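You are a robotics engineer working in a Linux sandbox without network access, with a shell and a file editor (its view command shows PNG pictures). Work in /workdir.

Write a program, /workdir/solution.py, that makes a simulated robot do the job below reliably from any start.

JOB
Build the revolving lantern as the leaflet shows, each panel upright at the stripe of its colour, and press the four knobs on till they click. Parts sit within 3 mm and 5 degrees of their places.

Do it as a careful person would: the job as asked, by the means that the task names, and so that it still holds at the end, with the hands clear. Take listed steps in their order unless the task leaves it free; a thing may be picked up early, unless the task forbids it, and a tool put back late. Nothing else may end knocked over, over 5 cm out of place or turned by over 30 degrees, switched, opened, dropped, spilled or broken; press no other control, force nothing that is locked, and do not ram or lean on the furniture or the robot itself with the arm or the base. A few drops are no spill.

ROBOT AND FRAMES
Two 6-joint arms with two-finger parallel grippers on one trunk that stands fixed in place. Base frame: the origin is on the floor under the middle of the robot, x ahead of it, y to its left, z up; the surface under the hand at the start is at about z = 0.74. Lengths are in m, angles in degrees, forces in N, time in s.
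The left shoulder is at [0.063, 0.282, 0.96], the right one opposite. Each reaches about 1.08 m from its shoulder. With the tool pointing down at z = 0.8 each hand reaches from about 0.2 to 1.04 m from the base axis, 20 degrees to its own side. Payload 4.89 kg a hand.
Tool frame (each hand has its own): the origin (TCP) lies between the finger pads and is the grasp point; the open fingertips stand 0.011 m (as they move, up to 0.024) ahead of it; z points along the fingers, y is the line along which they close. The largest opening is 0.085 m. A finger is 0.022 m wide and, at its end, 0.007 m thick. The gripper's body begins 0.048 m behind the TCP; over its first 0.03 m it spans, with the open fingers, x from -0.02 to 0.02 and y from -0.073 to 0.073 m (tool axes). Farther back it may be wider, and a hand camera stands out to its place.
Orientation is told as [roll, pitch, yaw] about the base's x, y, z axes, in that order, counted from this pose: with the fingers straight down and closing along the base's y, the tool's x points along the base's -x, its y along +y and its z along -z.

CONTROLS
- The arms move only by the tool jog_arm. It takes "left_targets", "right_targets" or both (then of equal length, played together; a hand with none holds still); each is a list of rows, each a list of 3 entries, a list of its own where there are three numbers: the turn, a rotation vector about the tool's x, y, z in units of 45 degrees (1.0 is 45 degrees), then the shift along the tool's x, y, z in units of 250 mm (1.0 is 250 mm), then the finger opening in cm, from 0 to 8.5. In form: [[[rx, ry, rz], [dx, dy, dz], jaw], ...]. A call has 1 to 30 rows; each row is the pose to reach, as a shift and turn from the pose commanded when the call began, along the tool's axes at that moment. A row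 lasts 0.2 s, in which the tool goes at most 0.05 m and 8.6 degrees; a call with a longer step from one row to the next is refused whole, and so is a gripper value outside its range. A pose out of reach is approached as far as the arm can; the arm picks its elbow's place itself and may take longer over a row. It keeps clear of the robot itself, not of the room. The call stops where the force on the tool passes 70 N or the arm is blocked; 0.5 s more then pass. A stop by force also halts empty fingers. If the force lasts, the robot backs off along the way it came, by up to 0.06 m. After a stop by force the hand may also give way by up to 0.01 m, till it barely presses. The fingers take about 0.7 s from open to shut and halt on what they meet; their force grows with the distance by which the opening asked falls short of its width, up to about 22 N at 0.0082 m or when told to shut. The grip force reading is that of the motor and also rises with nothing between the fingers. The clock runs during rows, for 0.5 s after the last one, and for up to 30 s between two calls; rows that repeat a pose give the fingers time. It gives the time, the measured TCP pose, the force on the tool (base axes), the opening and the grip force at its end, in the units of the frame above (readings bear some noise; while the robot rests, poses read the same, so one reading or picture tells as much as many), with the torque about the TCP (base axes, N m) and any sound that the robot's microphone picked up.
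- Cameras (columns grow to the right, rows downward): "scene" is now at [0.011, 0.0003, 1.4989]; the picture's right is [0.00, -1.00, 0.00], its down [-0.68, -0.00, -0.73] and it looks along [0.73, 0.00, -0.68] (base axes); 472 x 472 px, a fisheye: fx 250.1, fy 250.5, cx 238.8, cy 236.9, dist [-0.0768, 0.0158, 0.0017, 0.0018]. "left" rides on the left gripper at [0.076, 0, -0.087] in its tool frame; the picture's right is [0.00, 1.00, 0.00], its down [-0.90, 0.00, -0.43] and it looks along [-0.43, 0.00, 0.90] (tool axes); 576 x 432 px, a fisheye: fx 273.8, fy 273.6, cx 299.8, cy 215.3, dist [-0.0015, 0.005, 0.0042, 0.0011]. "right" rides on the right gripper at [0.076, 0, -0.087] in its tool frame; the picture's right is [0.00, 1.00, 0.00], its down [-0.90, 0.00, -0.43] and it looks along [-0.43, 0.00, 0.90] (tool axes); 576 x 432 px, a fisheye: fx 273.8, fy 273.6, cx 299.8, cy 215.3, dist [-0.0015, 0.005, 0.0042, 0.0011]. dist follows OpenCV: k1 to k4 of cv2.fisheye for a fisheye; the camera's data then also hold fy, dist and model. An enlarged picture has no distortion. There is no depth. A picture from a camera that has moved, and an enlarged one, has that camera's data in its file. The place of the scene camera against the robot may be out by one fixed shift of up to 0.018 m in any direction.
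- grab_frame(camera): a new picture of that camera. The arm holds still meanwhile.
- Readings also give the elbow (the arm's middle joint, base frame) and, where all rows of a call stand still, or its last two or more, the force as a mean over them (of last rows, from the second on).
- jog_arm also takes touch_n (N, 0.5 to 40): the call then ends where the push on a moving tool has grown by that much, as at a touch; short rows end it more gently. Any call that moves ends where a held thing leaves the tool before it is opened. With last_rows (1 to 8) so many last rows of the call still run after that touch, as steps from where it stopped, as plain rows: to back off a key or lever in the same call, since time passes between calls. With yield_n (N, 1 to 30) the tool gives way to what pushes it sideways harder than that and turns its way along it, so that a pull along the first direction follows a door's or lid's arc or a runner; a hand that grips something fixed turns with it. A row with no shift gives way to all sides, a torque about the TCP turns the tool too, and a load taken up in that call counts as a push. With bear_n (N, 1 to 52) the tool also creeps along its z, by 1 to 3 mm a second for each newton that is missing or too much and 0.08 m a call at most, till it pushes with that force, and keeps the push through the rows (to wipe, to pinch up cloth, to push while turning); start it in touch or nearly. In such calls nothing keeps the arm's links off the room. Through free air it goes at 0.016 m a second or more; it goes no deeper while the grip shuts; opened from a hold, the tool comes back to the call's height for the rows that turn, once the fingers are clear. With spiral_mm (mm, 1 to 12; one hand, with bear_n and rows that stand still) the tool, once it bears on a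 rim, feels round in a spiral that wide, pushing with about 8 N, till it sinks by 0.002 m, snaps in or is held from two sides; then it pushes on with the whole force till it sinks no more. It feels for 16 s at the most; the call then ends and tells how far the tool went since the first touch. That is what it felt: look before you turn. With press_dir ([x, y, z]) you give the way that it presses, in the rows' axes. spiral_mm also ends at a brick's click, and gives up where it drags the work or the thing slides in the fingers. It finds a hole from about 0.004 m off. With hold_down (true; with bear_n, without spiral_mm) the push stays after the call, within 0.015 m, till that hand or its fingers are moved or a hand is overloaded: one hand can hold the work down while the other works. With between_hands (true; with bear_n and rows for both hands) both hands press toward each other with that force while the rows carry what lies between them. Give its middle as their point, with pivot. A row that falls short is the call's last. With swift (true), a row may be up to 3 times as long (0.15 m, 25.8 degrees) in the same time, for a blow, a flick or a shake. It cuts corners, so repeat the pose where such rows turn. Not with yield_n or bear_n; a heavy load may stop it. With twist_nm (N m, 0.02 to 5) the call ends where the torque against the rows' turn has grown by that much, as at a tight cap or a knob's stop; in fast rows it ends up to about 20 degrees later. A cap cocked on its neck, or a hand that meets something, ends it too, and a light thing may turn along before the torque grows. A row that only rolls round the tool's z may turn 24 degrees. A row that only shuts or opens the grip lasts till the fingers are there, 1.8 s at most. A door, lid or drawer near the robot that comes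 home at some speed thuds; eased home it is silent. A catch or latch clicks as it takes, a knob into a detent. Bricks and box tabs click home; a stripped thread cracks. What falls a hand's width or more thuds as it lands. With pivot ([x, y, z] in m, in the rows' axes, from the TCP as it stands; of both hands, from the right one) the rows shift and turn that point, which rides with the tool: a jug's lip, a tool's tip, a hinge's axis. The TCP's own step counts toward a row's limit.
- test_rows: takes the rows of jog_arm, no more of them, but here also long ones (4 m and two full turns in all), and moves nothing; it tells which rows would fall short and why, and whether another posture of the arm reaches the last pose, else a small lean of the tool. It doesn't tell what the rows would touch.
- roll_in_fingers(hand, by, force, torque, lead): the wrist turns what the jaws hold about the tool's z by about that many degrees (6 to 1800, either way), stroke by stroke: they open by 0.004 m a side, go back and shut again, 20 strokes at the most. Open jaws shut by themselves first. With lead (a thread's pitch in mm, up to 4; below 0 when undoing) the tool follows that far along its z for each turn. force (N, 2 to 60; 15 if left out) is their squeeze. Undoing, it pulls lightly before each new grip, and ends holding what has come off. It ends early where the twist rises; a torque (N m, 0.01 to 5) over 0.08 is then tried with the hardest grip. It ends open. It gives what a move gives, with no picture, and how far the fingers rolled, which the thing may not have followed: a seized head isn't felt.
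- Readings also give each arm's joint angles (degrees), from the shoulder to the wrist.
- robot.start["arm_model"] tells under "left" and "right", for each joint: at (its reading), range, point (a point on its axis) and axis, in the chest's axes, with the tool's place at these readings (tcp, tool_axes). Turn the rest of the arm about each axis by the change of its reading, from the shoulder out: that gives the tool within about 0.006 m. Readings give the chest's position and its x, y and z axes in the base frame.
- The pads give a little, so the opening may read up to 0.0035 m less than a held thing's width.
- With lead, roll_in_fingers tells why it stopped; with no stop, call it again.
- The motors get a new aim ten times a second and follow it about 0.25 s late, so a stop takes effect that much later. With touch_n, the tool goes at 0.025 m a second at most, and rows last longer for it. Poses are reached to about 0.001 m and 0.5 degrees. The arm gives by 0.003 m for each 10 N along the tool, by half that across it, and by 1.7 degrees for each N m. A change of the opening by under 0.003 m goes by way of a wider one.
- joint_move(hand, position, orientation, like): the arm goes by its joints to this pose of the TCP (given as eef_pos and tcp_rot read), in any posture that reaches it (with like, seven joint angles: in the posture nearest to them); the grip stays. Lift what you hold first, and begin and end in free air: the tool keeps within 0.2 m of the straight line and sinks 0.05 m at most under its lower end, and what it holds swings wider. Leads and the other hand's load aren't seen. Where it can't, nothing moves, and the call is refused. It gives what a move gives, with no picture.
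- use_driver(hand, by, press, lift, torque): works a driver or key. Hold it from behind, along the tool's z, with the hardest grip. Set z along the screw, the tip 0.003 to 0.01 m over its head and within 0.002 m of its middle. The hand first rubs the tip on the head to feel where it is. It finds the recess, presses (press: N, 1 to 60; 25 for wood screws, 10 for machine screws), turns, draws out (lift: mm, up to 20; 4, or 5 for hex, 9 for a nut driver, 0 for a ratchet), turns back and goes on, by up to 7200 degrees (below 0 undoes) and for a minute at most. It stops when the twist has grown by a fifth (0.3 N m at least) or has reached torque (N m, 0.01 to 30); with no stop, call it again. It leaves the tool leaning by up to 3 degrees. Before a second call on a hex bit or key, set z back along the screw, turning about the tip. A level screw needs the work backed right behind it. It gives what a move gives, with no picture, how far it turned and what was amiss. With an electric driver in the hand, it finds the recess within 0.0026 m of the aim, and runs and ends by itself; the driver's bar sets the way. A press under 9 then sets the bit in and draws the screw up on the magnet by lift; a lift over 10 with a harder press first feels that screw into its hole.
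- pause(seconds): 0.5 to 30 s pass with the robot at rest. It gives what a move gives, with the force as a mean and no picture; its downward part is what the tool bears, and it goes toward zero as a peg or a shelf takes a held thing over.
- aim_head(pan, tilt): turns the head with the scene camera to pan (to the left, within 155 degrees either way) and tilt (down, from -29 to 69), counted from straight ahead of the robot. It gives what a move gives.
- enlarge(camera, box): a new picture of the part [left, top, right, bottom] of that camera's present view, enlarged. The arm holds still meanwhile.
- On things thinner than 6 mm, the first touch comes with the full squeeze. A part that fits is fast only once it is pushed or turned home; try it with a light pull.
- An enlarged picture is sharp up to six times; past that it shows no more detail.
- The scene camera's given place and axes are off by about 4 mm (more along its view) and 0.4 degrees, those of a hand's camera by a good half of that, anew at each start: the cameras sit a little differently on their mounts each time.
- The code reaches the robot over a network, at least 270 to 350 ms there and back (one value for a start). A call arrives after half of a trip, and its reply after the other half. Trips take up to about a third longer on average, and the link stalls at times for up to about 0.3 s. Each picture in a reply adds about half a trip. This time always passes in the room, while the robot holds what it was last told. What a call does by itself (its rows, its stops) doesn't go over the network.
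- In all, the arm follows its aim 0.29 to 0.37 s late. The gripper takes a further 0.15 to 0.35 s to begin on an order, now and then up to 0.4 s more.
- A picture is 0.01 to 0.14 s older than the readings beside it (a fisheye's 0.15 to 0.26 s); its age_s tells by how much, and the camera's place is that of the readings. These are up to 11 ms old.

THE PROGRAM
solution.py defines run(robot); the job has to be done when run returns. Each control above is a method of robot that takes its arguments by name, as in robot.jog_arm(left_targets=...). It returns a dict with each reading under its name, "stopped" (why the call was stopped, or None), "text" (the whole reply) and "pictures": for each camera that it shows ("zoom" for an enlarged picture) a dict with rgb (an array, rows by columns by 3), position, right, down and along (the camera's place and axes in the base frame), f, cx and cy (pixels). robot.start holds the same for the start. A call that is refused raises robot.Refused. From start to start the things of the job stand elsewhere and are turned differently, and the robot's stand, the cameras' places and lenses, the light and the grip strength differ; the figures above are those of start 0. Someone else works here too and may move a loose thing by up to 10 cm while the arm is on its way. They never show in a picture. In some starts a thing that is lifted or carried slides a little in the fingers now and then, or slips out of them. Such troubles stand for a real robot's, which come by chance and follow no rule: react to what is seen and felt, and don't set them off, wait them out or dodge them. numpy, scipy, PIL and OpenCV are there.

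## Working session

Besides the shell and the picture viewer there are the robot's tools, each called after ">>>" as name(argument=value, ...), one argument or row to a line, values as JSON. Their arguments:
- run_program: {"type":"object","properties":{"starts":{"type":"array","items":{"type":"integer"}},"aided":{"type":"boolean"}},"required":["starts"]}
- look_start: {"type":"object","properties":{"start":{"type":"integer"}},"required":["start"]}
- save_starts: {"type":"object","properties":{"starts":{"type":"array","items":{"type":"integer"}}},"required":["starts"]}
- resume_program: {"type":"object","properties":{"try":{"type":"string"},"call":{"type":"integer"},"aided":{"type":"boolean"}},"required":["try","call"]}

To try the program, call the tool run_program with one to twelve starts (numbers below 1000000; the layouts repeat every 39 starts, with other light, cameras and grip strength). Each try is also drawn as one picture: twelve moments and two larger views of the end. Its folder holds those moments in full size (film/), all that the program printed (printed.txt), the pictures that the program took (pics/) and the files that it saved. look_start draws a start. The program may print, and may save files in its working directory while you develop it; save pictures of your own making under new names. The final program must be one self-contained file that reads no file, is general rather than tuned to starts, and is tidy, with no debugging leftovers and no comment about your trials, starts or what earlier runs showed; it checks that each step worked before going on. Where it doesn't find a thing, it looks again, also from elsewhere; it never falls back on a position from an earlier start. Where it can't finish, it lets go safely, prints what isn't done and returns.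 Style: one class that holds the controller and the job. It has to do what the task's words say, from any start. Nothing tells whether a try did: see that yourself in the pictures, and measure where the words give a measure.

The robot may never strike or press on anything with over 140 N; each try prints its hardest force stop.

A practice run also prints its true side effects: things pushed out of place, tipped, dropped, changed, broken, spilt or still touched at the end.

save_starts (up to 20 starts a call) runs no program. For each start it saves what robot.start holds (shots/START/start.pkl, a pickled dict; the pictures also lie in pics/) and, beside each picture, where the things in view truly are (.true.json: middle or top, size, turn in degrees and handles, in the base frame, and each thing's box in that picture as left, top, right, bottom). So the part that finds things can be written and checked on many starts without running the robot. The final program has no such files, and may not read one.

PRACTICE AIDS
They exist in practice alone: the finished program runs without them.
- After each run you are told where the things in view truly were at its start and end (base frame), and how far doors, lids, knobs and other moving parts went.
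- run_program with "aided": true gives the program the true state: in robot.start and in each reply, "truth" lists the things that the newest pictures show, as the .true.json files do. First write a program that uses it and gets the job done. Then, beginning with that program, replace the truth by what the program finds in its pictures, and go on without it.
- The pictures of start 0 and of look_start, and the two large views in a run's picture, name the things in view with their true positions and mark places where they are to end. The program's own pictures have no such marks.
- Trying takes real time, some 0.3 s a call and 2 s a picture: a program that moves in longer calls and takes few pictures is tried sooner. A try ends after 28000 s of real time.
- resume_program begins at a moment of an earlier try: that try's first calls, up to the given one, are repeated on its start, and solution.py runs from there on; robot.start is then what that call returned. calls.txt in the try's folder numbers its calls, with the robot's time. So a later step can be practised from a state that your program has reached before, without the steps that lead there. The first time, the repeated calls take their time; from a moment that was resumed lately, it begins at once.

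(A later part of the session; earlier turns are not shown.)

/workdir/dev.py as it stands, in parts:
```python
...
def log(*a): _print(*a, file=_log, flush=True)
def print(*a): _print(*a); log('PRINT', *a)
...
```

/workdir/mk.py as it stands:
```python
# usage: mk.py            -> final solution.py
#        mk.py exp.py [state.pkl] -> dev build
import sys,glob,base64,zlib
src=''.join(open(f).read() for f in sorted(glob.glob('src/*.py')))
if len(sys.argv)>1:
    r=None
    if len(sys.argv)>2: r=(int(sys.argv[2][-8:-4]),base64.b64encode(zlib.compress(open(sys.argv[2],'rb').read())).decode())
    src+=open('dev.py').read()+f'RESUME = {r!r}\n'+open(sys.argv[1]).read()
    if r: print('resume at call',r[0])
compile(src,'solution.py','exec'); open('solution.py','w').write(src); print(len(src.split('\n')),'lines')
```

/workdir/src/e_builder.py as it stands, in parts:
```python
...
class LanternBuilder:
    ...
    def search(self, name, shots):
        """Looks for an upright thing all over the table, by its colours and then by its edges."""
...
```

```bash
cd /workdir; cat > t46.py <<'E'
import glob,re
import numpy as np
n={}
for f in sorted(glob.glob('runs/*/log.txt')):
    run=int(f[5:8])
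    txt=open(f).read()
    if run<30 or 'PRINT EXP' in txt or 'DROPPING' in txt or 'PRINT PIN' in txt or 'SHALLOW' in txt or run==30: continue
    name=None; first=False
    for l in txt.split('\n'):
        if l.startswith(' plan'):
            name=re.search(r"\('([^']*)'",l)[1].split()[0]; first=True; k=0
        elif l.startswith('  inhand'):
            v=np.array(eval(l[9:])); k+=1
            if first: n[name]=n.get(name,0)+1
            first=False
            if np.linalg.norm(v[:3])>4 or np.abs(v[3:]).max()>5: print(f[5:-8],name,k,v.round(0).astype(int).tolist())
print(n)
E
python t46.py; sed -n 84,177p src/b_shapes.py; grep -n "def gripper_solids" -A28 src/a_geom.py src/b_shapes.py | cut -d- -f3- | cut -c1-110
```

```text
034_start17 panel 1 [-12, 0, -1, 0, 12, 0]
034_start17 panel 2 [-2, 0, -1, 0, 7, 0]
034_start17 knob 2 [-3, 0, 2, 0, 6, 0]
034_start40 drum 1 [-2, 0, 5, 0, 0, 0]
034_start42 drum 1 [-3, 0, 5, 0, 1, 0]
034_start45 knob 1 [4, 0, 0, 0, -2, 0]
034_start51 post 1 [1, 0, 8, 0, 0, 0]
034_start54 drum 1 [-4, 1, 4, 0, 0, 0]
034_start58 drum 1 [1, 0, 5, 0, -1, 0]
034_start58 knob 1 [3, 0, -2, 0, -5, 0]
037_start20 drum 1 [-3, 1, 4, 0, 0, 0]
037_start20 panel 1 [2, 0, 22, 0, 0, 0]
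037_start21 drum 1 [-5, 0, 3, 0, 0, 0]
037_start21 panel 1 [-2, 0, 4, 0, 1, 0]
037_start21 knob 2 [-3, 0, 1, 0, 6, 0]
043_start48 panel 1 [0, 0, 12, 0, 0, 0]
043_start60 drum 1 [-3, 0, 3, 0, 0, 0]
043_start61 panel 4 [0, 0, 6, 0, 1, 0]
043_start61 frame 1 [1, 0, 6, 4, 0, 0]
043_start63 drum 1 [0, 0, 4, 0, 1, 0]
043_start64 drum 1 [-2, 0, 6, 0, 0, 0]
043_start64 panel 1 [0, 0, 7, 0, 3, 0]
043_start65 post 1 [1, 0, 10, 0, 0, 0]
043_start66 drum 1 [-1, 0, 5, 0, 0, 0]
043_start67 post 1 [-1, 0, 14, 0, 0, 0]
044_start41 panel 1 [-2, -1, 5, 0, 2, 0]
044_start43 panel 1 [-3, 0, 6, 0, 3, 0]
044_start43 panel 1 [1, 0, 4, 0, -2, 0]
044_start46 drum 1 [-3, 0, 4, 0, 1, 0]
044_start46 knob 2 [-3, 0, 2, 0, 6, 0]
044_start50 drum 1 [0, 0, 5, 0, 1, 0]
044_start84 panel 1 [1, 0, 5, 0, -3, 0]
044_start84 panel 1 [-1, 0, 10, 0, 4, 0]
044_start84 knob 1 [0, 1, -2, 0, -6, 0]
044_start87 knob 2 [-4, 0, 2, 0, 6, 0]
044_start93 post 1 [2, 0, 20, 0, 2, 0]
044_start93 knob 1 [-4, 1, 3, 0, 6, 0]
044_start93 knob 2 [2, 0, 0, 0, -5, 0]
044_start97 knob 2 [-3, 0, 3, 0, 3, 0]
046_start52 drum 1 [-1, 0, 4, 0, 0, 0]
046_start53 panel 1 [-1, 0, 5, 0, 3, 0]
046_start85 panel 1 [-4, 1, 0, 0, 0, 0]
046_start90 panel 1 [-1, 0, 4, 0, 1, 0]
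{'candle': 43, 'drum': 40, 'post': 155, 'panel': 150, 'frame': 37, 'knob': 162}
FLOOR_TOP, CORNER, TENON, POST_TOP, PIN_TOP = 30, 65, 20, 151, 170
CANDLE_HOLE = (0, -23)
STRIPES = ("green", "blue", "red", "yellow")
CORNERS = rectangle(CORNER, CORNER)
POST_SLOTS = (-78, -26, 26, 78)
PANEL_SLOTS, RACK_LEAN = (-63, -21, 21, 63), 6.5


def shape(solids, edges=(), profiles=(), probes=(), period=None):
    """A turned shape has no period; another looks the same after a turn by its period."""
    edges = list(edges) + [row for profile in profiles for row in rims(profile)]
    points = skeleton(solids)
    return Record(solids=solids, edges=np.array(edges), profiles=profiles, probes=probes,
                  colours={probe[3] for probe in probes}, period=period, skeleton=points,
                  middle=points.mean(0) * Z)


def probes(colour, height, places):
    return [(x, y, height, colour) for x, y in places]


def around(radius, count=8):
    angles = np.linspace(0, 2 * np.pi, count, False)
    return [(radius * np.cos(angle), radius * np.sin(angle)) for angle in angles]


def floor_shape():
    edges = prism(rectangle(90, 90), 0, FLOOR_TOP) + ring(13.3, FLOOR_TOP, CANDLE_HOLE)
    marks = probes("red", FLOOR_TOP, rectangle(45, 45) + rectangle(80, 80))
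    for k, colour in enumerate(STRIPES):
        socket = rectangle(*[(CORNER - 6.7, CORNER + 6.7)] * 2)
        edges += marking(quarter_turned(socket, k), FLOOR_TOP)
        edges += marking(quarter_turned(rectangle((72, 87), 50), k), FLOOR_TOP, WHITE_LINE)
        edges += marking(quarter_turned(rectangle((74, 85), 48)[::-1], k), FLOOR_TOP, WHITE_LINE)
        marks += probes(colour, FLOOR_TOP, quarter_turned(product([79.5], (-42, -20, 20, 42)), k))
    return shape([block(90, 90, (0, FLOOR_TOP)), rod(1.6, (FLOOR_TOP, 137))], edges,
                 probes=marks, period=360)


def post_shape():
    """The grooves face +x and +y."""
    section = [(-9, -9), (9, -9), (9, -2.8), (3, -2.8), (3, 2.8), (9, 2.8), (9, 9), (2.8, 9),
               (2.8, 3), (-2.8, 3), (-2.8, 9), (-9, 9)]
    pin = [(2.7, POST_TOP), (2.7, PIN_TOP - 3.5), (1.2, PIN_TOP), (0, PIN_TOP)]
    return shape([block(9, 9, (TENON, POST_TOP)), block(6, 6, (0, TENON)),
                  rod(2.7, (POST_TOP, PIN_TOP))],
                 prism(section, TENON, POST_TOP) + prism(rectangle(5.8, 5.8), 0, TENON),
                 [pin], period=360)


def frame_shape():
    edges = prism(rectangle(79, 79), 0, 9) + prism(rectangle(51, 51)[::-1], 0, 9)
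    edges += [row for corner in CORNERS for row in ring(3.8, 9, corner)]
    bars = [block((51, 79), 79, (0, 9)), block((-79, -51), 79, (0, 9)),
            block(51, (51, 79), (0, 9)), block(51, (-79, -51), (0, 9))]
    marks, on_bar = [], [(56, 0), (74, 0), (65, 35), (65, -35), (74, 74)]
    for k in range(4):
        marks += probes("red", 9, quarter_turned(on_bar, k))
        marks += probes("table", 0, quarter_turned([(35, 35), (92, 45), (92, -45)], k))
    return shape(bars, edges, probes=marks, period=90)


def holder_shape(x, y, height, marks):
    """A wooden block with bare table round it."""
    marks = marks + probes("wood", height, rectangle(x - 5, y - 5) + [(0, y - 5), (0, 5 - y)])
    marks += probes("table", 0, rectangle(x + 14, y + 14))
    return shape([block(x, y, (0, height))], prism(rectangle(x, y), 0, height),
                 probes=marks, period=180)


KNOB_PROFILE = [(0, 0), (9.2, 0), (9.5, 3), (9.5, 10), (7.4, 16), (3.4, 20), (0, 24)]
SHAPES = {
    "floor": floor_shape(),
    "post": post_shape(),
    "frame": frame_shape(),
    "panel": shape([block(2, 61, (0, 130))], prism(rectangle(2, 61), 0, 130), period=180),
    "candle": shape([rod(12, (0, 37))], profiles=[[(0, 0), (12, 0), (12, 37), (0, 37)]],
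                    probes=probes("wax", 20, around(5, 4)) + probes("wax", 37, around(7, 6))
                    + probes("bare", 19, around(28))),
    "wick": shape([rod(12, (0, 37))], profiles=[[(0.6, z), (0.6, z + 1)] for z in range(38, 42)]),
    "drum": shape([rod(41.5, (0, 70)), rod(7, (70, 89))],
                  profiles=[[(0, 0), (41.5, 0), (41.5, 70), (0, 70)], [(7, 72), (7, 89), (0, 89)]],
                  probes=probes("yellow", 68, around(18, 7) + around(30, 11))
                  + probes("other", 68, around(50))),
    "knob": shape([rod(9.4, (0, 12)), rod(5, (12, 21))], profiles=[KNOB_PROFILE],
                  probes=probes("yellow", 10, around(4, 4)) + probes("table", 0, around(27))),
    "post block": holder_shape(30, 105, 30, probes(
        "wood", 30, product((-22, 22), (-52, 0, 52))) + probes(
        "table", 0, product((-44, 44), (-52, 0, 52)))),
    "rack": holder_shape(85, 75, 26, probes(
        "paint", 134, product(PANEL_SLOTS, (-50, 0, 50))) + probes(
        "wood", 26, product((-42, 42), (-69, 69)))),
}

src/a_geom.py:198:def gripper_solids(opening):
    """The gripper in the tool's frame: first the fingers' ends, last the camera and its mount."""
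    half, tip = opening / 2 / MM, fingertip(opening) / MM
    finger = [(11, 0, 8, tip - 38, tip), (10, 8, 15, tip - 42, tip - 6),
              (14, 1, 33, tip - 58, tip - 38), (18, 1, 45 - half / 4, tip - 72, tip - 52)]
    solids = [block(x, (side * (half + inner), side * (half + outer)), (back, front))
              for x, inner, outer, back, front in finger for side in (1, -1)]
    return solids + [block(20, 65 + half / 4, (-95, -47)), rod(39, (-290, -93)),
                     block((62, 100), 16, (-116, -78)), block((35, 70), 6, (-125, -98)),
                     block((-55, -28), 17, (-121, -78))]


def arm_posture(shoulder, side, pose):
    """How an arm with its elbow up holds the tool at a pose; None if it cannot do so with ease.

    Gives the arm's heading, the wrist's turn, the reach that is left and the line of the links.
    """
    wrist = pose[:3, 3] - TOOL_LENGTH * pose[:3, 2]
    out = (wrist - shoulder)[:2]
    if np.hypot(*out) < 0.28:
        return None
    heading = np.arctan2(out[1], out[0]) + side * np.arcsin(WRIST_OFFSET / np.hypot(*out))
    ahead = np.array([np.cos(heading), np.sin(heading), 0])
    across = np.array([ahead[1], -ahead[0], 0])
    link = np.cross(across, pose[:3, 2])
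    if np.linalg.norm(link) < 0.57:
        return None
    link, inward = unit(link), side * across
    forearm_end = wrist - WRIST_LINK * link - WRIST_OFFSET * inward
```

```bash
cd /workdir; for d in runs/036_* runs/037_* runs/038_* runs/039_* runs/040_* runs/041_*; do echo "## $d: $(cat $d/printed.txt | tr '\n' ' ' | cut -c1-330)"; done; ls runs | tr '\n' ' ' | cut -c1-3000
```

```text
## runs/036_start20: Setback: panel 3 does not go into its place. Setback: the fingers missed panel 3. Setback: the fingers missed panel 3. Setback: the fingers missed panel 3. Setback: the fingers missed panel 3. Giving up: the step 'mount' failed again and again. Setback: floor is not where it was. Setback: floor is not where it was. Setback: floo
## runs/036_start21: Setback: the fingers missed candle. Setback: knob 2 slipped out of the fingers. Setback: no hand can set knob 2 upright. Setback: no hand can set knob 2 upright. Setback: no hand can set knob 2 upright. Setback: no hand can set knob 2 upright. Giving up: the step 'mount' failed again and again. Not built in: yellow-green knob, g
## runs/036_start22: The lantern is built. 
## runs/036_start23: The lantern is built. 
## runs/036_start24: The lantern is built. 
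## runs/036_start25: Setback: the fingers missed knob 1. The lantern is built. 
## runs/036_start26: The lantern is built. 
## runs/036_start27: Setback: not in sight: knob 3. Setback: frame slipped out of the fingers. Setback: frame is not in sight. Setback: frame is not in sight. Setback: frame is not in sight. Setback: frame is not in sight. Giving up: the step 'mount' failed again and again. Not built in: frame, yellow-green knob, green-blue knob, red-yellow knob, bl
## runs/036_start28: The lantern is built. 
## runs/037_start20: Setback: frame slipped out of the fingers. The lantern is built. 
## runs/037_start21: The lantern is built. 
## runs/037_start27: Setback: not in sight: knob 3. Setback: not in sight: knob 3. Setback: not in sight: knob 3. Setback: not in sight: knob 3. Setback: not in sight: knob 3. Giving up: the step 'take stock' failed again and again. Not built in: candle, drum, green-blue post, yellow-green post, blue-red post, red-yellow post, blue panel, green pane
## runs/038_start20: Setback: panel 1 slipped out of the fingers. Setback: panel 0 could not be gripped anew. Setback: panel 0 could not be gripped anew. Setback: panel 0 could not be gripped anew. Setback: panel 0 could not be gripped anew. Setback: panel 0 could not be gripped anew. eriment(b)          ~~~~~~~~~~^^^   File "solution.py", line 1944
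## runs/039_start21: Setback: frame is not in sight. Setback: frame is not in sight. Setback: frame is not in sight. Setback: frame is not in sight. Setback: frame is not in sight. solution.py", line 1931, in run     try: experiment(b)          ~~~~~~~~~~^^^   File "solution.py", line 1946, in experiment     b.survey(); b.attempt(b.mount,place)     
## runs/040_start3: Setback: post 3 is not where it was. 
## runs/040_start8: Setback: post 0 is not where it was. Setback: no hand can bring post 0 to where it belongs. Setback: no hand can bring post 0 to where it belongs. Setback: no hand can bring post 0 to where it belongs. Setback: no hand can bring post 0 to where it belongs. the step 'mount' failed again and again 
## runs/041_start11: Setback: post 3 is not where it was. Setback: no hand can set post 3 upright. Setback: post 0 is not where it was. Setback: post 2 is not where it was. Setback: no hand can set post 2 upright. Setback: no hand can set post 2 upright. Setback: no hand can set post 2 upright. Setback: something is in the way of post 2. the step 'm
## runs/041_start3: Setback: post 3 is not where it was. Setback: post 0 is not where it was. solution.py:1669: UserWarning: Gimbal lock detected. Setting third angle to zero since it is not possible to uniquely determine all angles.   return self.plan([name], place_in(None, pose), kit) solution.py:1078: UserWarning: Gimbal lock detected. Setting t
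## runs/041_start5: Setback: post 3 is not where it was. Setback: the left arm was stopped: stopped in row 3 (right hand): the force on the tool passed its limit at 102 N (the readings are from after the stop); the commanded pose is now the measured one. Setback: the right arm was stopped: stopped in row 1 (right hand): the force on the tool passed
## runs/041_start8: Setback: post 3 is not where it was. Setback: no hand can set post 3 upright. Setback: post 0 is not where it was. Setback: post 0 slipped out of the fingers. Setback: post 0 is not where it was. Setback: post 0 is not where it was. Setback: no hand can set post 0 upright. the step 'mount' failed again and again 
002_start1 003_start0 004_start0 005_start0 006_start0 007_start11 007_start15 007_start17 007_start2 007_start3 007_start9 008_start0 009_start0 010_start0 011_start0 012_start0 013_start0 014_start0 015_start0 016_start0 017_start0 018_start1 018_start11 018_start13 018_start15 018_start16 018_start19 018_start2 018_start3 018_start6 018_start7 018_start8 018_start9 019_start0 020_start0 021_start0 021_start15 021_start19 021_start2 022_start1 022_start10 022_start11 022_start12 022_start13 022_start3 022_start4 022_start5 022_start6 022_start7 022_start8 022_start9 023_start0 023_start2 023_start4 023_start6 024_start14 024_start16 024_start17 024_start2 024_start4 024_start6 025_start2 026_start2 027_start2 028_start0 029_start16 030_start14 030_start16 030_start18 030_start5 031_start5 032_start18 033_start17 033_start5 034_start13 034_start17 034_start40 034_start42 034_start45 034_start47 034_start49 034_start51 034_start54 034_start58 035_start3 035_start8 036_start20 036_start21 036_start22 036_start23 036_start24 036_start25 036_start26 036_start27 036_start28 037_start20 037_start21 037_start27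 038_start20 039_start21 040_start3 040_start8 041_start11 041_start3 041_start5 041_start8 042_start1 042_start12 042_start15 042_start18 042_start2 042_start9 043_start48 043_start59 043_start60 043_start61 043_start62 043_start63 043_start64 043_start65 043_start66 043_start67 044_start41 044_start43 044_start46 044_start50 044_start84 044_start87 044_start93 044_start97 045_start1 045_start4 046_start44 046_start52 046_start53 046_start55 046_start56 046_start57 046_start78 046_start80 046_start85 046_start90 
```

```bash
cd /workdir; python mk.py; awk 'length>100' solution.py | wc -l; python -m pyflakes solution.py 2>&1 | head; python - <<'E'
import ast,re
src=open('solution.py').read(); t=ast.parse(src)
names=set()
for n in ast.walk(t):
    if isinstance(n,(ast.FunctionDef,ast.ClassDef)): names.add(n.name)
for n in t.body:
    if isinstance(n,ast.Assign):
        for x in ast.walk(n):
            if isinstance(x,ast.Name) and isinstance(x.ctx,ast.Store): names.add(x.id)
    if isinstance(n,(ast.Import,ast.ImportFrom)):
        for a in n.names: names.add(a.asname or a.name)
print('unused',[k for k in names if len(re.findall(r'\b'+re.escape(k)+r'\b',src))<2])
print([n.name for n in t.body if isinstance(n,ast.ClassDef)])
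E
sed -n 1,240p src/a_geom.py
```

```text
1929 lines
0
python3.13: No module named pyflakes
unused ['__init__']
['LanternBuilder']
"""Builds the revolving lantern with a two-armed robot.

The hand cameras are first calibrated on the lantern's floor. Then each part is found by its
colour, measured by fitting its edges, picked up, measured again in the hand, put in by touch and
checked in its place. Lengths are in metres and angles in degrees; the tables of shapes are in
millimetres. A pose is a 4 x 4 matrix.
"""
from contextlib import suppress
from itertools import permutations, product
from types import SimpleNamespace as Record

import cv2
import numpy as np
from scipy.optimize import least_squares
from scipy.sparse.csgraph import dijkstra
from scipy.spatial.distance import cdist
from scipy.spatial.transform import Rotation

MM = 0.001
Z = np.array([0.0, 0.0, 1.0])
HANDS = ("left", "right")
OTHER = {"left": "right", "right": "left"}
SIDE = {"left": 1, "right": -1}


# ---------------------------------------------------------------------------------------- poses

def pose_at(position=(0, 0, 0), yaw=0.0, pitch=0.0, roll=0.0):
    pose = np.eye(4)
    pose[:3, :3] = Rotation.from_euler("xyz", [roll, pitch, yaw], degrees=True).as_matrix()
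    pose[:3, 3] = position
    return pose


def tool_at(position, yaw=0.0, pitch=0.0, roll=0.0):
    """The tool's pose for angles as the robot tells them: all zero is fingers down."""
    return pose_at(position, yaw, pitch, roll) @ np.diag([-1.0, 1.0, -1.0, 1.0])


def tool_angles(pose):
    """Yaw, pitch and roll of a tool's pose."""
    return Rotation.from_matrix(pose[:3, :3] * [-1, 1, -1]).as_euler("xyz", degrees=True)[::-1]


def nudge(step):
    """The pose for a shift and a rotation vector in radians; also for a stack of them."""
    step = np.asarray(step, float)
    pose = np.zeros(step.shape[:-1] + (4, 4))
    pose[..., :3, :3] = Rotation.from_rotvec(step[..., 3:]).as_matrix()
    pose[..., :3, 3] = step[..., :3]
    pose[..., 3, 3] = 1
    return pose


def shifted(pose, shift):
    moved = pose.copy()
    moved[:3, 3] += shift
    return moved


def backed(pose, length):
    """A tool's pose, drawn back along its fingers."""
    return shifted(pose, -length * pose[:3, 2])


def between(first, second, share):
    turn = Rotation.from_matrix(first[:3, :3].T @ second[:3, :3]).as_rotvec()
    return shifted(first @ nudge([0, 0, 0, *share * turn]), share * (second - first)[:3, 3])


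def inverse(pose):
    return np.linalg.inv(pose)


def carry(pose, points):
    """Points of a frame, told in the frame in which its pose is given."""
    return np.asarray(points) @ pose[:3, :3].T + pose[:3, 3]


def unit(vectors):
    return vectors / np.maximum(np.linalg.norm(vectors, axis=-1, keepdims=True), 1e-12)


def wrap(angle, period=360.0):
    return (angle + period / 2) % period - period / 2


def yaw_of(pose):
    return np.degrees(np.arctan2(pose[1, 0], pose[0, 0]))


def lean_of(pose):
    return np.degrees(np.arccos(np.clip(pose[2, 2], -1, 1)))


def turn_between(first, second):
    return np.degrees(Rotation.from_matrix(first[:3, :3].T @ second[:3, :3]).magnitude())


def gap_between(first, second):
    return np.linalg.norm(first[:3, 3] - second[:3, 3])


# --------------------------------------------------------------------------------------- solids
# A solid is a box, or a cylinder along its z, given by its pose and its half sizes.

def block(x, y, z, is_round=False):
    """A solid from its three ranges in millimetres; a single number n stands for (-n, n)."""
    low, high = np.array([(-r, r) if np.isscalar(r) else r for r in (x, y, z)], float).T * MM
    return Record(pose=pose_at((low + high) / 2), half=abs(high - low) / 2, is_round=is_round)


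def rod(radius, z):
    return block(radius, radius, z, is_round=True)


def placed(pose, solids):
    return [Record(pose=pose @ s.pose, half=s.half, is_round=s.is_round) for s in solids]


def skeleton(solids, spacing=0.008):
    """Points along the edges of solids."""
    points = [np.zeros((0, 3))]
    for solid in solids:
        ticks = [np.linspace(-h, h, int(2 * h / spacing) + 2) for h in solid.half]
        if solid.is_round:
            angles = np.linspace(0, 2 * np.pi, 4 + int(4 * solid.half[0] / spacing), False)
            own = [(solid.half[0] * np.cos(a), solid.half[0] * np.sin(a), z)
                   for k, a in enumerate(angles)
                   for z in (ticks[2][[0, -1]] if k % 3 else ticks[2])]
        else:
            ends = [t[[0, -1]] for t in ticks]
            own = [p for k in range(3) for p in product(*ends[:k], ticks[k], *ends[k + 1:])]
        points.append(carry(solid.pose, own))
    return np.concatenate(points)


def distance(points, solids):
    """For each point the distance to the nearest solid; below zero inside one."""
    nearest = np.full(len(points), np.inf)
    for solid in solids:
        local = (points - solid.pose[:3, 3]) @ solid.pose[:3, :3]
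        out = abs(local) - solid.half
        if solid.is_round:
            out[:, 0] = np.hypot(local[:, 0], local[:, 1]) - solid.half[0]
            out[:, 1] = -np.inf
        outside = np.sqrt((np.maximum(out, 0) ** 2).sum(1))
        nearest = np.minimum(nearest, outside + np.minimum(out.max(1), 0))
    return nearest


def clearance(points, solids, enough=0.06):
    """The least distance between points and solids, counted up to what is enough."""
    sizes = np.linalg.norm([solid.half for solid in solids], axis=1)
    bounds = cdist([solid.pose[:3, 3] for solid in solids], points) - sizes[:, None]
    for k in np.argsort(bounds.min(1)):
        near = bounds[k] < enough
        if not near.any():
            break
        enough = min(enough, distance(points[near], solids[k:k + 1]).min())
    return enough


def hidden(points, eye, solids, margin=0.0):
    """Which points lie behind a solid, grown by the margin, as seen from the eye."""
    behind = np.zeros(len(points), bool)
    for solid in solids:
        start = (eye - solid.pose[:3, 3]) @ solid.pose[:3, :3]
        ray = (points - eye) @ solid.pose[:3, :3] + 1e-12
        half = solid.half + margin
        near, far = (-half - start) / ray, (half - start) / ray
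        enter, leave = np.minimum(near, far).max(1), np.maximum(near, far).min(1)
        if solid.is_round:
            square = (ray[:, :2] ** 2).sum(1)
            middle = -(ray[:, :2] @ start[:2]) / square
            chord = middle ** 2 - (start[:2] @ start[:2] - half[0] ** 2) / square
            chord = np.sqrt(np.maximum(chord, 0))
            enter, leave = np.maximum(enter, middle - chord), np.minimum(leave, middle + chord)
        behind |= (enter < leave) & (enter < 1) & (enter > 0)
    return behind


# ---------------------------------------------------------------------------------------- robot

UPPER_ARM, FOREARM, WRIST_OFFSET, WRIST_LINK, TOOL_LENGTH = 0.425, 0.392, 0.134, 0.1, 0.242
WIDE_OPEN = 0.085
GRIPPER_CORNERS = np.array([(100, 0, -97), (-55, 0, -100), (0, 86, -70), (0, -86, -70)]) * MM
CAMERA_MOUNT = np.array([[0, -0.9028, -0.43, 0.076], [1, 0, 0, 0],
                         [0, -0.43, 0.9028, -0.087], [0, 0, 0, 1]])


def fingertip(opening):
    """How far the fingertips stand ahead of the TCP."""
    swing = (opening / 2 - 0.0055) / 0.0573
    return 0.0243 - 0.0573 * (1 - np.sqrt(1 - swing ** 2))


def gripper_solids(opening):
    """The gripper in the tool's frame: first the fingers' ends, last the camera and its mount."""
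    half, tip = opening / 2 / MM, fingertip(opening) / MM
    finger = [(11, 0, 8, tip - 38, tip), (10, 8, 15, tip - 42, tip - 6),
              (14, 1, 33, tip - 58, tip - 38), (18, 1, 45 - half / 4, tip - 72, tip - 52)]
    solids = [block(x, (side * (half + inner), side * (half + outer)), (back, front))
              for x, inner, outer, back, front in finger for side in (1, -1)]
    return solids + [block(20, 65 + half / 4, (-95, -47)), rod(39, (-290, -93)),
                     block((62, 100), 16, (-116, -78)), block((35, 70), 6, (-125, -98)),
                     block((-55, -28), 17, (-121, -78))]


def arm_posture(shoulder, side, pose):
    """How an arm with its elbow up holds the tool at a pose; None if it cannot do so with ease.

    Gives the arm's heading, the wrist's turn, the reach that is left and the line of the links.
    """
    wrist = pose[:3, 3] - TOOL_LENGTH * pose[:3, 2]
    out = (wrist - shoulder)[:2]
    if np.hypot(*out) < 0.28:
        return None
    heading = np.arctan2(out[1], out[0]) + side * np.arcsin(WRIST_OFFSET / np.hypot(*out))
    ahead = np.array([np.cos(heading), np.sin(heading), 0])
    across = np.array([ahead[1], -ahead[0], 0])
    link = np.cross(across, pose[:3, 2])
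    if np.linalg.norm(link) < 0.57:
        return None
    link, inward = unit(link), side * across
    forearm_end = wrist - WRIST_LINK * link - WRIST_OFFSET * inward
    span = np.linalg.norm(forearm_end - shoulder)
    turn = np.degrees(np.arctan2(-pose[:3, 1] @ link, -pose[:3, 0] @ link))
    if not 0.28 < span < UPPER_ARM + FOREARM - 0.003 or abs(turn) > 170:
        return None
    line = (forearm_end - shoulder) / span
    along = (UPPER_ARM ** 2 - FOREARM ** 2 + span ** 2) / (2 * span)
    elbow = shoulder + along * line + np.sqrt(UPPER_ARM ** 2 - along ** 2) * np.cross(across, line)
    if cdist(carry(pose, GRIPPER_CORNERS), np.linspace(elbow, forearm_end, 20)).min() < 0.085:
        return None
    links = [shoulder + WRIST_OFFSET * inward, elbow + WRIST_OFFSET * inward, elbow, forearm_end,
             forearm_end + WRIST_OFFSET * inward, wrist]
    return Record(heading=np.degrees(heading), turn=turn, reach_left=UPPER_ARM + FOREARM - span,
                  links=np.concatenate([np.linspace(a, b, 6) for a, b in zip(links, links[1:])]))
```

```bash
cd /workdir; cp solution.py bak/final_v2.py
```

```text
(no output)
```

>>> run_program(
  starts=[29,30,31,32,33,34,35,36,37,38],
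)

```text
start 29: the program ran to its end; ended at 1551 s after 684 calls; force stops 0; side effects: none; picture: runs/047_start29/film.png
truly, at the start (base frame, m): stub candle middle [0.793, -0.467, 0.759], turned -95.0 degrees; picture drum middle [1.039, 0.173, 0.784], turned 162.0 degrees; grooved post middle [0.786, -0.253, 0.836], turned -99.0 degrees; grooved post middle [0.777, -0.304, 0.836], turned -99.0 degrees; grooved post middle [0.769, -0.355, 0.836], turned -99.0 degrees; grooved post middle [0.761, -0.407, 0.836], turned -99.0 degrees; red blossom panel middle [0.891, 0.132, 0.813], turned -82.0 degrees; yellow butterfly panel middle [0.808, 0.12, 0.813], turned -82.0 degrees; green lotus panel middle [0.932, 0.138, 0.813], turned -82.0 degrees; blue moon panel middle [0.849, 0.126, 0.813], turned -82.0 degrees; top frame middle [0.983, -0.291, 0.744], turned -96.0 degrees; corner knob middle [0.673, 0.251, 0.752], turned -163.0 degrees; corner knob middle [0.736, 0.252, 0.752], turned 62.0 degrees; corner knob middle [0.897, 0.245, 0.752], turned -86.0 degrees; corner knob middle [0.956, 0.262, 0.752], turned -87.0 degrees; post block middle [0.773, -0.33, 0.755], turned -99.0 degrees
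truly, at the end (base frame, m): picture drum middle [0.873, -0.074, 0.846], turned 137.0 degrees; grooved post middle [0.941, -0.012, 0.835], turned 177.0 degrees; grooved post middle [0.812, -0.006, 0.835], turned -93.0 degrees; grooved post middle [0.805, -0.135, 0.835], turned -3.0 degrees; grooved post middle [0.934, -0.143, 0.835], turned 87.0 degrees; red blossom panel middle [0.807, -0.071, 0.835], turned -93.0 degrees; yellow butterfly panel middle [0.869, -0.139, 0.835], turned 176.0 degrees; green lotus panel middle [0.937, -0.076, 0.835], turned -93.0 degrees; blue moon panel middle [0.876, -0.009, 0.835], turned -2.0 degrees; top frame middle [0.874, -0.073, 0.906], turned -93.0 degrees; corner knob middle [0.805, -0.135, 0.923], turned 155.0 degrees; corner knob middle [0.941, -0.012, 0.923], turned 40.0 degrees; corner knob middle [0.812, -0.006, 0.923], turned -148.0 degrees; corner knob middle [0.934, -0.143, 0.923], turned -108.0 degrees
Setback: the fingers missed frame.
The lantern is built.

start 30: the program ran to its end; ended at 1701 s after 706 calls; force stops 0; side effects: none; picture: runs/047_start30/film.png
truly, at the start (base frame, m): stub candle middle [0.644, -0.361, 0.759], turned 61.0 degrees; picture drum middle [1.025, 0.343, 0.784], turned 90.0 degrees; grooved post middle [0.799, -0.234, 0.836], turned -96.0 degrees; grooved post middle [0.794, -0.286, 0.836], turned -96.0 degrees; grooved post middle [0.789, -0.338, 0.836], turned -96.0 degrees; grooved post middle [0.784, -0.389, 0.836], turned -96.0 degrees; red blossom panel middle [0.879, 0.198, 0.813], turned -96.0 degrees; yellow butterfly panel middle [0.795, 0.207, 0.813], turned -96.0 degrees; green lotus panel middle [0.921, 0.193, 0.813], turned -96.0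 degrees; blue moon panel middle [0.837, 0.202, 0.813], turned -96.0 degrees; top frame middle [0.949, -0.288, 0.744], turned 13.0 degrees; corner knob middle [0.803, 0.365, 0.752], turned -21.0 degrees; corner knob middle [0.669, 0.293, 0.752], turned 21.0 degrees; corner knob middle [0.692, 0.205, 0.752], turned 132.0 degrees; corner knob middle [0.727, 0.372, 0.752], turned 154.0 degrees; post block middle [0.791, -0.312, 0.755], turned -96.0 degrees
truly, at the end (base frame, m): stub candle middle [0.819, -0.048, 0.769], turned -5.0 degrees; picture drum middle [0.822, -0.026, 0.846], turned 41.0 degrees; grooved post middle [0.894, 0.033, 0.835], turned 174.0 degrees; grooved post middle [0.764, 0.045, 0.835], turned -96.0 degrees; grooved post middle [0.751, -0.083, 0.835], turned -6.0 degrees; grooved post middle [0.881, -0.097, 0.835], turned 84.0 degrees; red blossom panel middle [0.757, -0.019, 0.835], turned 84.0 degrees; yellow butterfly panel middle [0.815, -0.091, 0.835], turned 174.0 degrees; green lotus panel middle [0.886, -0.031, 0.835], turned -96.0 degrees; blue moon panel middle [0.828, 0.039, 0.835], turned 175.0 degrees; top frame middle [0.823, -0.025, 0.906], turned 84.0 degrees; corner knob middle [0.894, 0.033, 0.923], turned -47.0 degrees; corner knob middle [0.881, -0.097, 0.923], turned -5.0 degrees; corner knob middle [0.764, 0.045, 0.923], turned 105.0 degrees; corner knob middle [0.751, -0.083, 0.923], turned 132.0 degrees
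The lantern is built.

start 31: the program ran to its end; ended at 1699 s after 728 calls; force stops 0; side effects: none; picture: runs/047_start31/film.png
truly, at the start (base frame, m): stub candle middle [0.719, -0.216, 0.759], turned 133.0 degrees; picture drum middle [1.038, 0.248, 0.784], turned -166.0 degrees; grooved post middle [0.796, -0.146, 0.836], turned -85.0 degrees; grooved post middle [0.8, -0.198, 0.836], turned -85.0 degrees; grooved post middle [0.804, -0.249, 0.836], turned -85.0 degrees; grooved post middle [0.809, -0.301, 0.836], turned -85.0 degrees; red blossom panel middle [0.88, 0.215, 0.813], turned -88.0 degrees; yellow butterfly panel middle [0.796, 0.212, 0.813], turned -88.0 degrees; green lotus panel middle [0.922, 0.217, 0.813], turned -88.0 degrees; blue moon panel middle [0.838, 0.214, 0.813], turned -88.0 degrees; top frame middle [0.992, -0.268, 0.744], turned 70.0 degrees; corner knob middle [0.711, 0.28, 0.752], turned -144.0 degrees; corner knob middle [0.931, 0.426, 0.752], turned 160.0 degrees; corner knob middle [0.773, 0.378, 0.752], turned 27.0 degrees; corner knob middle [0.853, 0.325, 0.752], turned 28.0 degrees; panel block middle [0.863, 0.215, 0.753], turned -88.0 degrees
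truly, at the end (base frame, m): stub candle middle [0.874, 0.006, 0.769], turned -169.0 degrees; picture drum middle [0.874, 0.029, 0.846], turned 175.0 degrees; grooved post middle [0.939, 0.095, 0.835], turned -180.0 degrees; grooved post middle [0.809, 0.094, 0.835], turned -90.0 degrees; grooved post middle [0.809, -0.035, 0.835], turned 0.0 degrees; grooved post middle [0.939, -0.036, 0.835], turned 90.0 degrees; red blossom panel middle [0.808, 0.029, 0.835], turned -90.0 degrees; yellow butterfly panel middle [0.874, -0.035, 0.835], turned -1.0 degrees; green lotus panel middle [0.938, 0.03, 0.835], turned -90.0 degrees; blue moon panel middle [0.874, 0.095, 0.835], turned 1.0 degrees; top frame middle [0.875, 0.029, 0.906], turned 90.0 degrees; corner knob middle [0.939, -0.036, 0.923], turned -164.0 degrees; corner knob middle [0.809, -0.035, 0.923], turned 141.0 degrees; corner knob middle [0.939, 0.095, 0.923], turned 24.0 degrees; corner knob middle [0.809, 0.094, 0.923], turned -51.0 degrees
Setback: knob 2 does not go into its place.
The lantern is built.

start 32: the program ran to its end; ended at 1773 s after 755 calls; force stops 0; side effects: none; picture: runs/047_start32/film.png
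truly, at the start (base frame, m): stub candle middle [0.889, -0.351, 0.759], turned 144.0 degrees; picture drum middle [0.745, 0.108, 0.784], turned -164.0 degrees; grooved post middle [0.677, -0.316, 0.836], turned -66.0 degrees; grooved post middle [0.698, -0.364, 0.836], turned -66.0 degrees; grooved post middle [0.718, -0.411, 0.836], turned -66.0 degrees; grooved post middle [0.739, -0.459, 0.836], turned -66.0 degrees; red blossom panel middle [0.937, 0.123, 0.813], turned -93.0 degrees; yellow butterfly panel middle [0.853, 0.127, 0.813], turned -93.0 degrees; green lotus panel middle [0.979, 0.121, 0.813], turned -93.0 degrees; blue moon panel middle [0.895, 0.125, 0.813], turned -93.0 degrees; top frame middle [0.924, -0.529, 0.744], turned -84.0 degrees; corner knob middle [0.688, 0.209, 0.752], turned -116.0 degrees; corner knob middle [0.75, 0.213, 0.752], turned -86.0 degrees; corner knob middle [0.79, 0.225, 0.752], turned -128.0 degrees; corner knob middle [0.898, 0.248, 0.752], turned -177.0 degrees; post block middle [0.708, -0.387, 0.755], turned -66.0 degrees
truly, at the end (base frame, m): stub candle middle [0.819, -0.147, 0.769], turned 123.0 degrees; picture drum middle [0.821, -0.124, 0.846], turned -167.0 degrees; grooved post middle [0.89, -0.063, 0.835], turned 177.0 degrees; grooved post middle [0.752, -0.186, 0.835], turned -3.0 degrees; grooved post middle [0.76, -0.055, 0.835], turned -93.0 degrees; grooved post middle [0.882, -0.193, 0.835], turned 87.0 degrees; red blossom panel middle [0.756, -0.121, 0.835], turned -93.0 degrees; yellow butterfly panel middle [0.817, -0.189, 0.835], turned 176.0 degrees; green lotus panel middle [0.886, -0.127, 0.835], turned -93.0 degrees; blue moon panel middle [0.825, -0.059, 0.835], turned -3.0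 degrees; top frame middle [0.822, -0.125, 0.906], turned -93.0 degrees; corner knob middle [0.89, -0.063, 0.923], turned -135.0 degrees; corner knob middle [0.752, -0.186, 0.923], turned -128.0 degrees; corner knob middle [0.882, -0.193, 0.923], turned -167.0 degrees; corner knob middle [0.76, -0.055, 0.923], turned 140.0 degrees; post block middle [0.707, -0.388, 0.755], turned -66.0 degrees
The lantern is built.

start 33: the program ran to its end; ended at 1409 s after 627 calls; force stops 0; side effects: none; picture: runs/047_start33/film.png
truly, at the start (base frame, m): stub candle middle [0.679, -0.505, 0.759], turned 7.0 degrees; picture drum middle [1.009, 0.153, 0.784], turned 144.0 degrees; grooved post middle [0.725, -0.248, 0.836], turned -69.0 degrees; grooved post middle [0.743, -0.297, 0.836], turned -69.0 degrees; grooved post middle [0.762, -0.345, 0.836], turned -69.0 degrees; grooved post middle [0.78, -0.394, 0.836], turned -69.0 degrees; red blossom panel middle [0.854, 0.186, 0.813], turned -86.0 degrees; yellow butterfly panel middle [0.77, 0.181, 0.813], turned -86.0 degrees; green lotus panel middle [0.896, 0.189, 0.813], turned -86.0 degrees; blue moon panel middle [0.812, 0.183, 0.813], turned -86.0 degrees; top frame middle [0.944, -0.263, 0.744], turned -119.0 degrees; corner knob middle [0.686, 0.128, 0.752], turned -113.0 degrees; corner knob middle [0.691, 0.403, 0.752], turned -5.0 degrees; corner knob middle [0.755, 0.348, 0.752], turned -105.0 degrees; corner knob middle [0.86, 0.355, 0.752], turned -99.0 degrees; post block middle [0.752, -0.321, 0.755], turned -69.0 degrees
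truly, at the end (base frame, m): stub candle middle [0.821, -0.042, 0.769], turned -32.0 degrees; picture drum middle [0.822, -0.019, 0.846], turned 144.0 degrees; grooved post middle [0.887, 0.046, 0.835], turned 180.0 degrees; grooved post middle [0.757, 0.045, 0.835], turned -90.0 degrees; grooved post middle [0.757, -0.084, 0.835], turned -1.0 degrees; grooved post middle [0.887, -0.085, 0.835], turned 90.0 degrees; red blossom panel middle [0.756, -0.02, 0.835], turned -90.0 degrees; yellow butterfly panel middle [0.822, -0.084, 0.835], turned -1.0 degrees; green lotus panel middle [0.886, -0.019, 0.835], turned -90.0 degrees; blue moon panel middle [0.822, 0.046, 0.835], turned 1.0 degrees; top frame middle [0.822, -0.02, 0.906], turned -90.0 degrees; corner knob middle [0.887, -0.085, 0.923], turned -145.0 degrees; corner knob middle [0.757, 0.045, 0.923], turned -44.0 degrees; corner knob middle [0.757, -0.084, 0.923], turned -131.0 degrees; corner knob middle [0.887, 0.046, 0.923], turned -119.0 degrees
The lantern is built.

start 34: the program ran to its end; ended at 1539 s after 655 calls; force stops 0; side effects: none; picture: runs/047_start34/film.png
truly, at the start (base frame, m): stub candle middle [0.831, -0.449, 0.759], turned 42.0 degrees; picture drum middle [0.696, 0.288, 0.784], turned 135.0 degrees; grooved post middle [0.738, -0.089, 0.836], turned -111.0 degrees; grooved post middle [0.72, -0.138, 0.836], turned -111.0 degrees; grooved post middle [0.701, -0.186, 0.836], turned -111.0 degrees; grooved post middle [0.683, -0.235, 0.836], turned -111.0 degrees; red blossom panel middle [0.936, 0.334, 0.813], turned -89.0 degrees; yellow butterfly panel middle [0.852, 0.332, 0.813], turned -89.0 degrees; green lotus panel middle [0.978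, 0.335, 0.813], turned -89.0 degrees; blue moon panel middle [0.894, 0.333, 0.813], turned -89.0 degrees; top frame middle [0.916, -0.147, 0.744], turned -17.0 degrees; corner knob middle [0.753, 0.466, 0.752], turned -73.0 degrees; corner knob middle [0.641, 0.377, 0.752], turned -86.0 degrees; corner knob middle [0.71, 0.487, 0.752], turned 32.0 degrees; corner knob middle [0.888, 0.496, 0.752], turned 11.0 degrees; post block middle [0.71, -0.162, 0.755], turned -111.0 degrees
truly, at the end (base frame, m): stub candle middle [0.823, 0.056, 0.769], turned 2.0 degrees; picture drum middle [0.823, 0.079, 0.846], turned 115.0 degrees; grooved post middle [0.888, 0.145, 0.835], turned -180.0 degrees; grooved post middle [0.888, 0.014, 0.835], turned 90.0 degrees; grooved post middle [0.758, 0.144, 0.835], turned -90.0 degrees; grooved post middle [0.758, 0.014, 0.835], turned -1.0 degrees; red blossom panel middle [0.758, 0.079, 0.835], turned 90.0 degrees; yellow butterfly panel middle [0.823, 0.014, 0.835], turned 180.0 degrees; green lotus panel middle [0.887, 0.08, 0.835], turned 90.0 degrees; blue moon panel middle [0.822, 0.144, 0.835], turned 1.0 degrees; top frame middle [0.824, 0.079, 0.906], turned 0.0 degrees; corner knob middle [0.888, 0.145, 0.923], turned -93.0 degrees; corner knob middle [0.758, 0.144, 0.923], turned -86.0 degrees; corner knob middle [0.888, 0.014, 0.923], turned -6.0 degrees; corner knob middle [0.758, 0.014, 0.923], turned -30.0 degrees
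The lantern is built.

start 35: the program ran to its end; ended at 1408 s after 610 calls; force stops 0; side effects: none; picture: runs/047_start35/film.png
truly, at the start (base frame, m): stub candle middle [0.636, -0.354, 0.759], turned 26.0 degrees; picture drum middle [0.671, 0.232, 0.784], turned 88.0 degrees; grooved post middle [0.777, -0.268, 0.836], turned -90.0 degrees; grooved post middle [0.777, -0.32, 0.836], turned -90.0 degrees; grooved post middle [0.777, -0.372, 0.836], turned -90.0 degrees; grooved post middle [0.776, -0.424, 0.836], turned -90.0 degrees; red blossom panel middle [0.851, 0.102, 0.813], turned -86.0 degrees; yellow butterfly panel middle [0.767, 0.096, 0.813], turned -86.0 degrees; green lotus panel middle [0.893, 0.105, 0.813], turned -86.0 degrees; blue moon panel middle [0.809, 0.099, 0.813], turned -86.0 degrees; top frame middle [0.988, -0.459, 0.744], turned -26.0 degrees; corner knob middle [0.867, 0.267, 0.752], turned -76.0 degrees; corner knob middle [0.699, 0.324, 0.752], turned 94.0 degrees; corner knob middle [0.677, 0.088, 0.752], turned -112.0 degrees; corner knob middle [0.933, 0.267, 0.752], turned -9.0 degrees; post block middle [0.777, -0.346, 0.755], turned -90.0 degrees
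truly, at the end (base frame, m): stub candle middle [0.821, -0.143, 0.769], turned -33.0 degrees; picture drum middle [0.822, -0.12, 0.846], turned 48.0 degrees; grooved post middle [0.888, -0.055, 0.835], turned 179.0 degrees; grooved post middle [0.758, -0.055, 0.835], turned -91.0 degrees; grooved post middle [0.756, -0.184, 0.835], turned -1.0 degrees; grooved post middle [0.886, -0.186, 0.835], turned 89.0 degrees; red blossom panel middle [0.756, -0.12, 0.835], turned -91.0 degrees; yellow butterfly panel middle [0.821, -0.185, 0.835], turned 178.0 degrees; green lotus panel middle [0.886, -0.119, 0.835], turned -91.0 degrees; blue moon panel middle [0.823, -0.055, 0.835], turned 0.0 degrees; top frame middle [0.823, -0.12, 0.906], turned -91.0 degrees; corner knob middle [0.756, -0.184, 0.923], turned -116.0 degrees; corner knob middle [0.758, -0.055, 0.923], turned 75.0 degrees; corner knob middle [0.886, -0.186, 0.923], turned -133.0 degrees; corner knob middle [0.888, -0.055, 0.923], turned -30.0 degrees
The lantern is built.

start 36: the program ran to its end; ended at 1395 s after 609 calls; force stops 0; side effects: none; picture: runs/047_start36/film.png
truly, at the start (base frame, m): stub candle middle [0.894, -0.05, 0.759], turned 88.0 degrees; picture drum middle [1.042, 0.169, 0.784], turned 101.0 degrees; grooved post middle [0.741, -0.109, 0.836], turned -78.0 degrees; grooved post middle [0.752, -0.16, 0.836], turned -78.0 degrees; grooved post middle [0.763, -0.211, 0.836], turned -78.0 degrees; grooved post middle [0.774, -0.262, 0.836], turned -78.0 degrees; red blossom panel middle [0.838, 0.289, 0.813], turned -74.0 degrees; yellow butterfly panel middle [0.758, 0.266, 0.813], turned -74.0 degrees; green lotus panel middle [0.879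, 0.3, 0.813], turned -74.0 degrees; blue moon panel middle [0.798, 0.277, 0.813], turned -74.0 degrees; top frame middle [0.916, -0.352, 0.744], turned 91.0 degrees; corner knob middle [0.876, 0.469, 0.752], turned -125.0 degrees; corner knob middle [0.669, 0.466, 0.752], turned 20.0 degrees; corner knob middle [0.911, 0.423, 0.752], turned -68.0 degrees; corner knob middle [0.923, 0.626, 0.752], turned 114.0 degrees; post block middle [0.758, -0.185, 0.755], turned -78.0 degrees
truly, at the end (base frame, m): picture drum middle [0.87, 0.087, 0.846], turned 88.0 degrees; grooved post middle [0.927, 0.16, 0.835], turned -173.0 degrees; grooved post middle [0.798, 0.144, 0.835], turned -83.0 degrees; grooved post middle [0.814, 0.015, 0.835], turned 7.0 degrees; grooved post middle [0.943, 0.031, 0.835], turned 97.0 degrees; red blossom panel middle [0.806, 0.079, 0.835], turned -83.0 degrees; yellow butterfly panel middle [0.878, 0.022, 0.835], turned 7.0 degrees; green lotus panel middle [0.934, 0.096, 0.835], turned -83.0 degrees; blue moon panel middle [0.861, 0.152, 0.835], turned 8.0 degrees; top frame middle [0.871, 0.088, 0.906], turned 97.0 degrees; corner knob middle [0.814, 0.015, 0.923], turned -159.0 degrees; corner knob middle [0.927, 0.16, 0.923], turned -13.0 degrees; corner knob middle [0.798, 0.144, 0.923], turned -81.0 degrees
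The lantern is built.

start 37: the program ran to its end; ended at 1342 s after 598 calls; force stops 0; side effects: none; picture: runs/047_start37/film.png
truly, at the start (base frame, m): stub candle middle [0.88, -0.474, 0.759], turned -180.0 degrees; picture drum middle [1.082, 0.253, 0.784], turned 151.0 degrees; grooved post middle [0.759, -0.197, 0.836], turned -82.0 degrees; grooved post middle [0.766, -0.249, 0.836], turned -82.0 degrees; grooved post middle [0.774, -0.3, 0.836], turned -82.0 degrees; grooved post middle [0.781, -0.351, 0.836], turned -82.0 degrees; red blossom panel middle [0.859, 0.203, 0.813], turned -70.0 degrees; yellow butterfly panel middle [0.78, 0.174, 0.813], turned -70.0 degrees; green lotus panel middle [0.898, 0.217, 0.813], turned -70.0 degrees; blue moon panel middle [0.819, 0.188, 0.813], turned -70.0 degrees; top frame middle [1.032, -0.273, 0.744], turned 125.0 degrees; corner knob middle [0.833, 0.381, 0.752], turned 11.0 degrees; corner knob middle [0.869, 0.497, 0.752], turned 145.0 degrees; corner knob middle [0.932, 0.416, 0.752], turned -131.0 degrees; corner knob middle [0.764, 0.466, 0.752], turned -87.0 degrees; panel block middle [0.842, 0.197, 0.753], turned -70.0 degrees
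truly, at the end (base frame, m): stub candle middle [0.921, -0.034, 0.769], turned 156.0 degrees; picture drum middle [0.922, -0.012, 0.846], turned 126.0 degrees; grooved post middle [0.991, 0.05, 0.835], turned 177.0 degrees; grooved post middle [0.861, 0.056, 0.835], turned -93.0 degrees; grooved post middle [0.854, -0.073, 0.835], turned -3.0 degrees; grooved post middle [0.984, -0.08, 0.835], turned 87.0 degrees; red blossom panel middle [0.857, -0.009, 0.835], turned -93.0 degrees; yellow butterfly panel middle [0.918, -0.077, 0.835], turned -4.0 degrees; green lotus panel middle [0.986, -0.015, 0.835], turned -93.0 degrees; blue moon panel middle [0.925, 0.053, 0.835], turned -2.0 degrees; top frame middle [0.923, -0.012, 0.906], turned 87.0 degrees; corner knob middle [0.854, -0.073, 0.923], turned -9.0 degrees; corner knob middle [0.861, 0.056, 0.923], turned -153.0 degrees; corner knob middle [0.991, 0.05, 0.923], turned -131.0 degrees
The lantern is built.

start 38: the program ran to its end; ended at 1324 s after 588 calls; force stops 0; side effects: none; picture: runs/047_start38/film.png
truly, at the start (base frame, m): stub candle middle [0.752, -0.149, 0.759], turned -83.0 degrees; picture drum middle [0.968, 0.237, 0.784], turned -8.0 degrees; grooved post middle [0.766, -0.213, 0.836], turned -74.0 degrees; grooved post middle [0.78, -0.263, 0.836], turned -74.0 degrees; grooved post middle [0.794, -0.313, 0.836], turned -74.0 degrees; grooved post middle [0.808, -0.363, 0.836], turned -74.0 degrees; red blossom panel middle [0.797, 0.248, 0.813], turned -91.0 degrees; yellow butterfly panel middle [0.713, 0.25, 0.813], turned -91.0 degrees; green lotus panel middle [0.839, 0.247, 0.813], turned -91.0 degrees; blue moon panel middle [0.755, 0.249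, 0.813], turned -91.0 degrees; top frame middle [0.959, -0.181, 0.744], turned 84.0 degrees; corner knob middle [0.723, 0.376, 0.752], turned 107.0 degrees; corner knob middle [0.663, 0.376, 0.752], turned 31.0 degrees; corner knob middle [0.896, 0.362, 0.752], turned -59.0 degrees; corner knob middle [0.703, 0.434, 0.752], turned 55.0 degrees; post block middle [0.787, -0.288, 0.755], turned -74.0 degrees
truly, at the end (base frame, m): stub candle middle [0.821, 0.005, 0.769], turned 74.0 degrees; picture drum middle [0.822, 0.028, 0.846], turned -32.0 degrees; grooved post middle [0.89, 0.091, 0.835], turned 178.0 degrees; grooved post middle [0.76, 0.096, 0.835], turned -92.0 degrees; grooved post middle [0.755, -0.034, 0.835], turned -3.0 degrees; grooved post middle [0.884, -0.04, 0.835], turned 88.0 degrees; red blossom panel middle [0.757, 0.031, 0.835], turned -92.0 degrees; yellow butterfly panel middle [0.819, -0.038, 0.835], turned -3.0 degrees; green lotus panel middle [0.887, 0.027, 0.835], turned 88.0 degrees; blue moon panel middle [0.824, 0.093, 0.835], turned -2.0 degrees; top frame middle [0.823, 0.028, 0.906], turned 88.0 degrees; corner knob middle [0.755, -0.034, 0.923], turned 85.0 degrees; corner knob middle [0.76, 0.096, 0.923], turned 9.0 degrees; corner knob middle [0.884, -0.04, 0.923], turned -81.0 degrees; corner knob middle [0.89, 0.091, 0.923], turned 12.0 degrees
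The lantern is built.
```

```bash
cd /workdir; ls runs/047_start36 runs/047_start36/film | head -40; ls runs/047_start36/pics | tail -8; tail -5 runs/047_start36/calls.txt | cut -c1-300; grep -c -i snap runs/047_*/calls.txt
```

```text
runs/047_start36:
calls.txt
film
film.png
pics
printed.txt
solution.py

runs/047_start36/film:
00_0s.png
01_37s.png
02_79s.png
03_138s.png
04_238s.png
05_335s.png
06_464s.png
07_639s.png
08_835s.png
09_1034s.png
10_1214s.png
11_1395s.png
645_zoom.json
645_zoom.png
646_zoom.json
646_zoom.png
651_zoom.json
651_zoom.png
664_zoom.json
664_zoom.png
605 1381.2 s pause
606 1381.6 s enlarge
607 1384.6 s jog_arm
608 1390.2 s jog_arm
609 1395.0 s jog_arm
runs/047_start29/calls.txt:0
runs/047_start30/calls.txt:0
runs/047_start31/calls.txt:0
runs/047_start32/calls.txt:0
runs/047_start33/calls.txt:0
runs/047_start34/calls.txt:0
runs/047_start35/calls.txt:0
runs/047_start36/calls.txt:0
runs/047_start37/calls.txt:0
runs/047_start38/calls.txt:0
```

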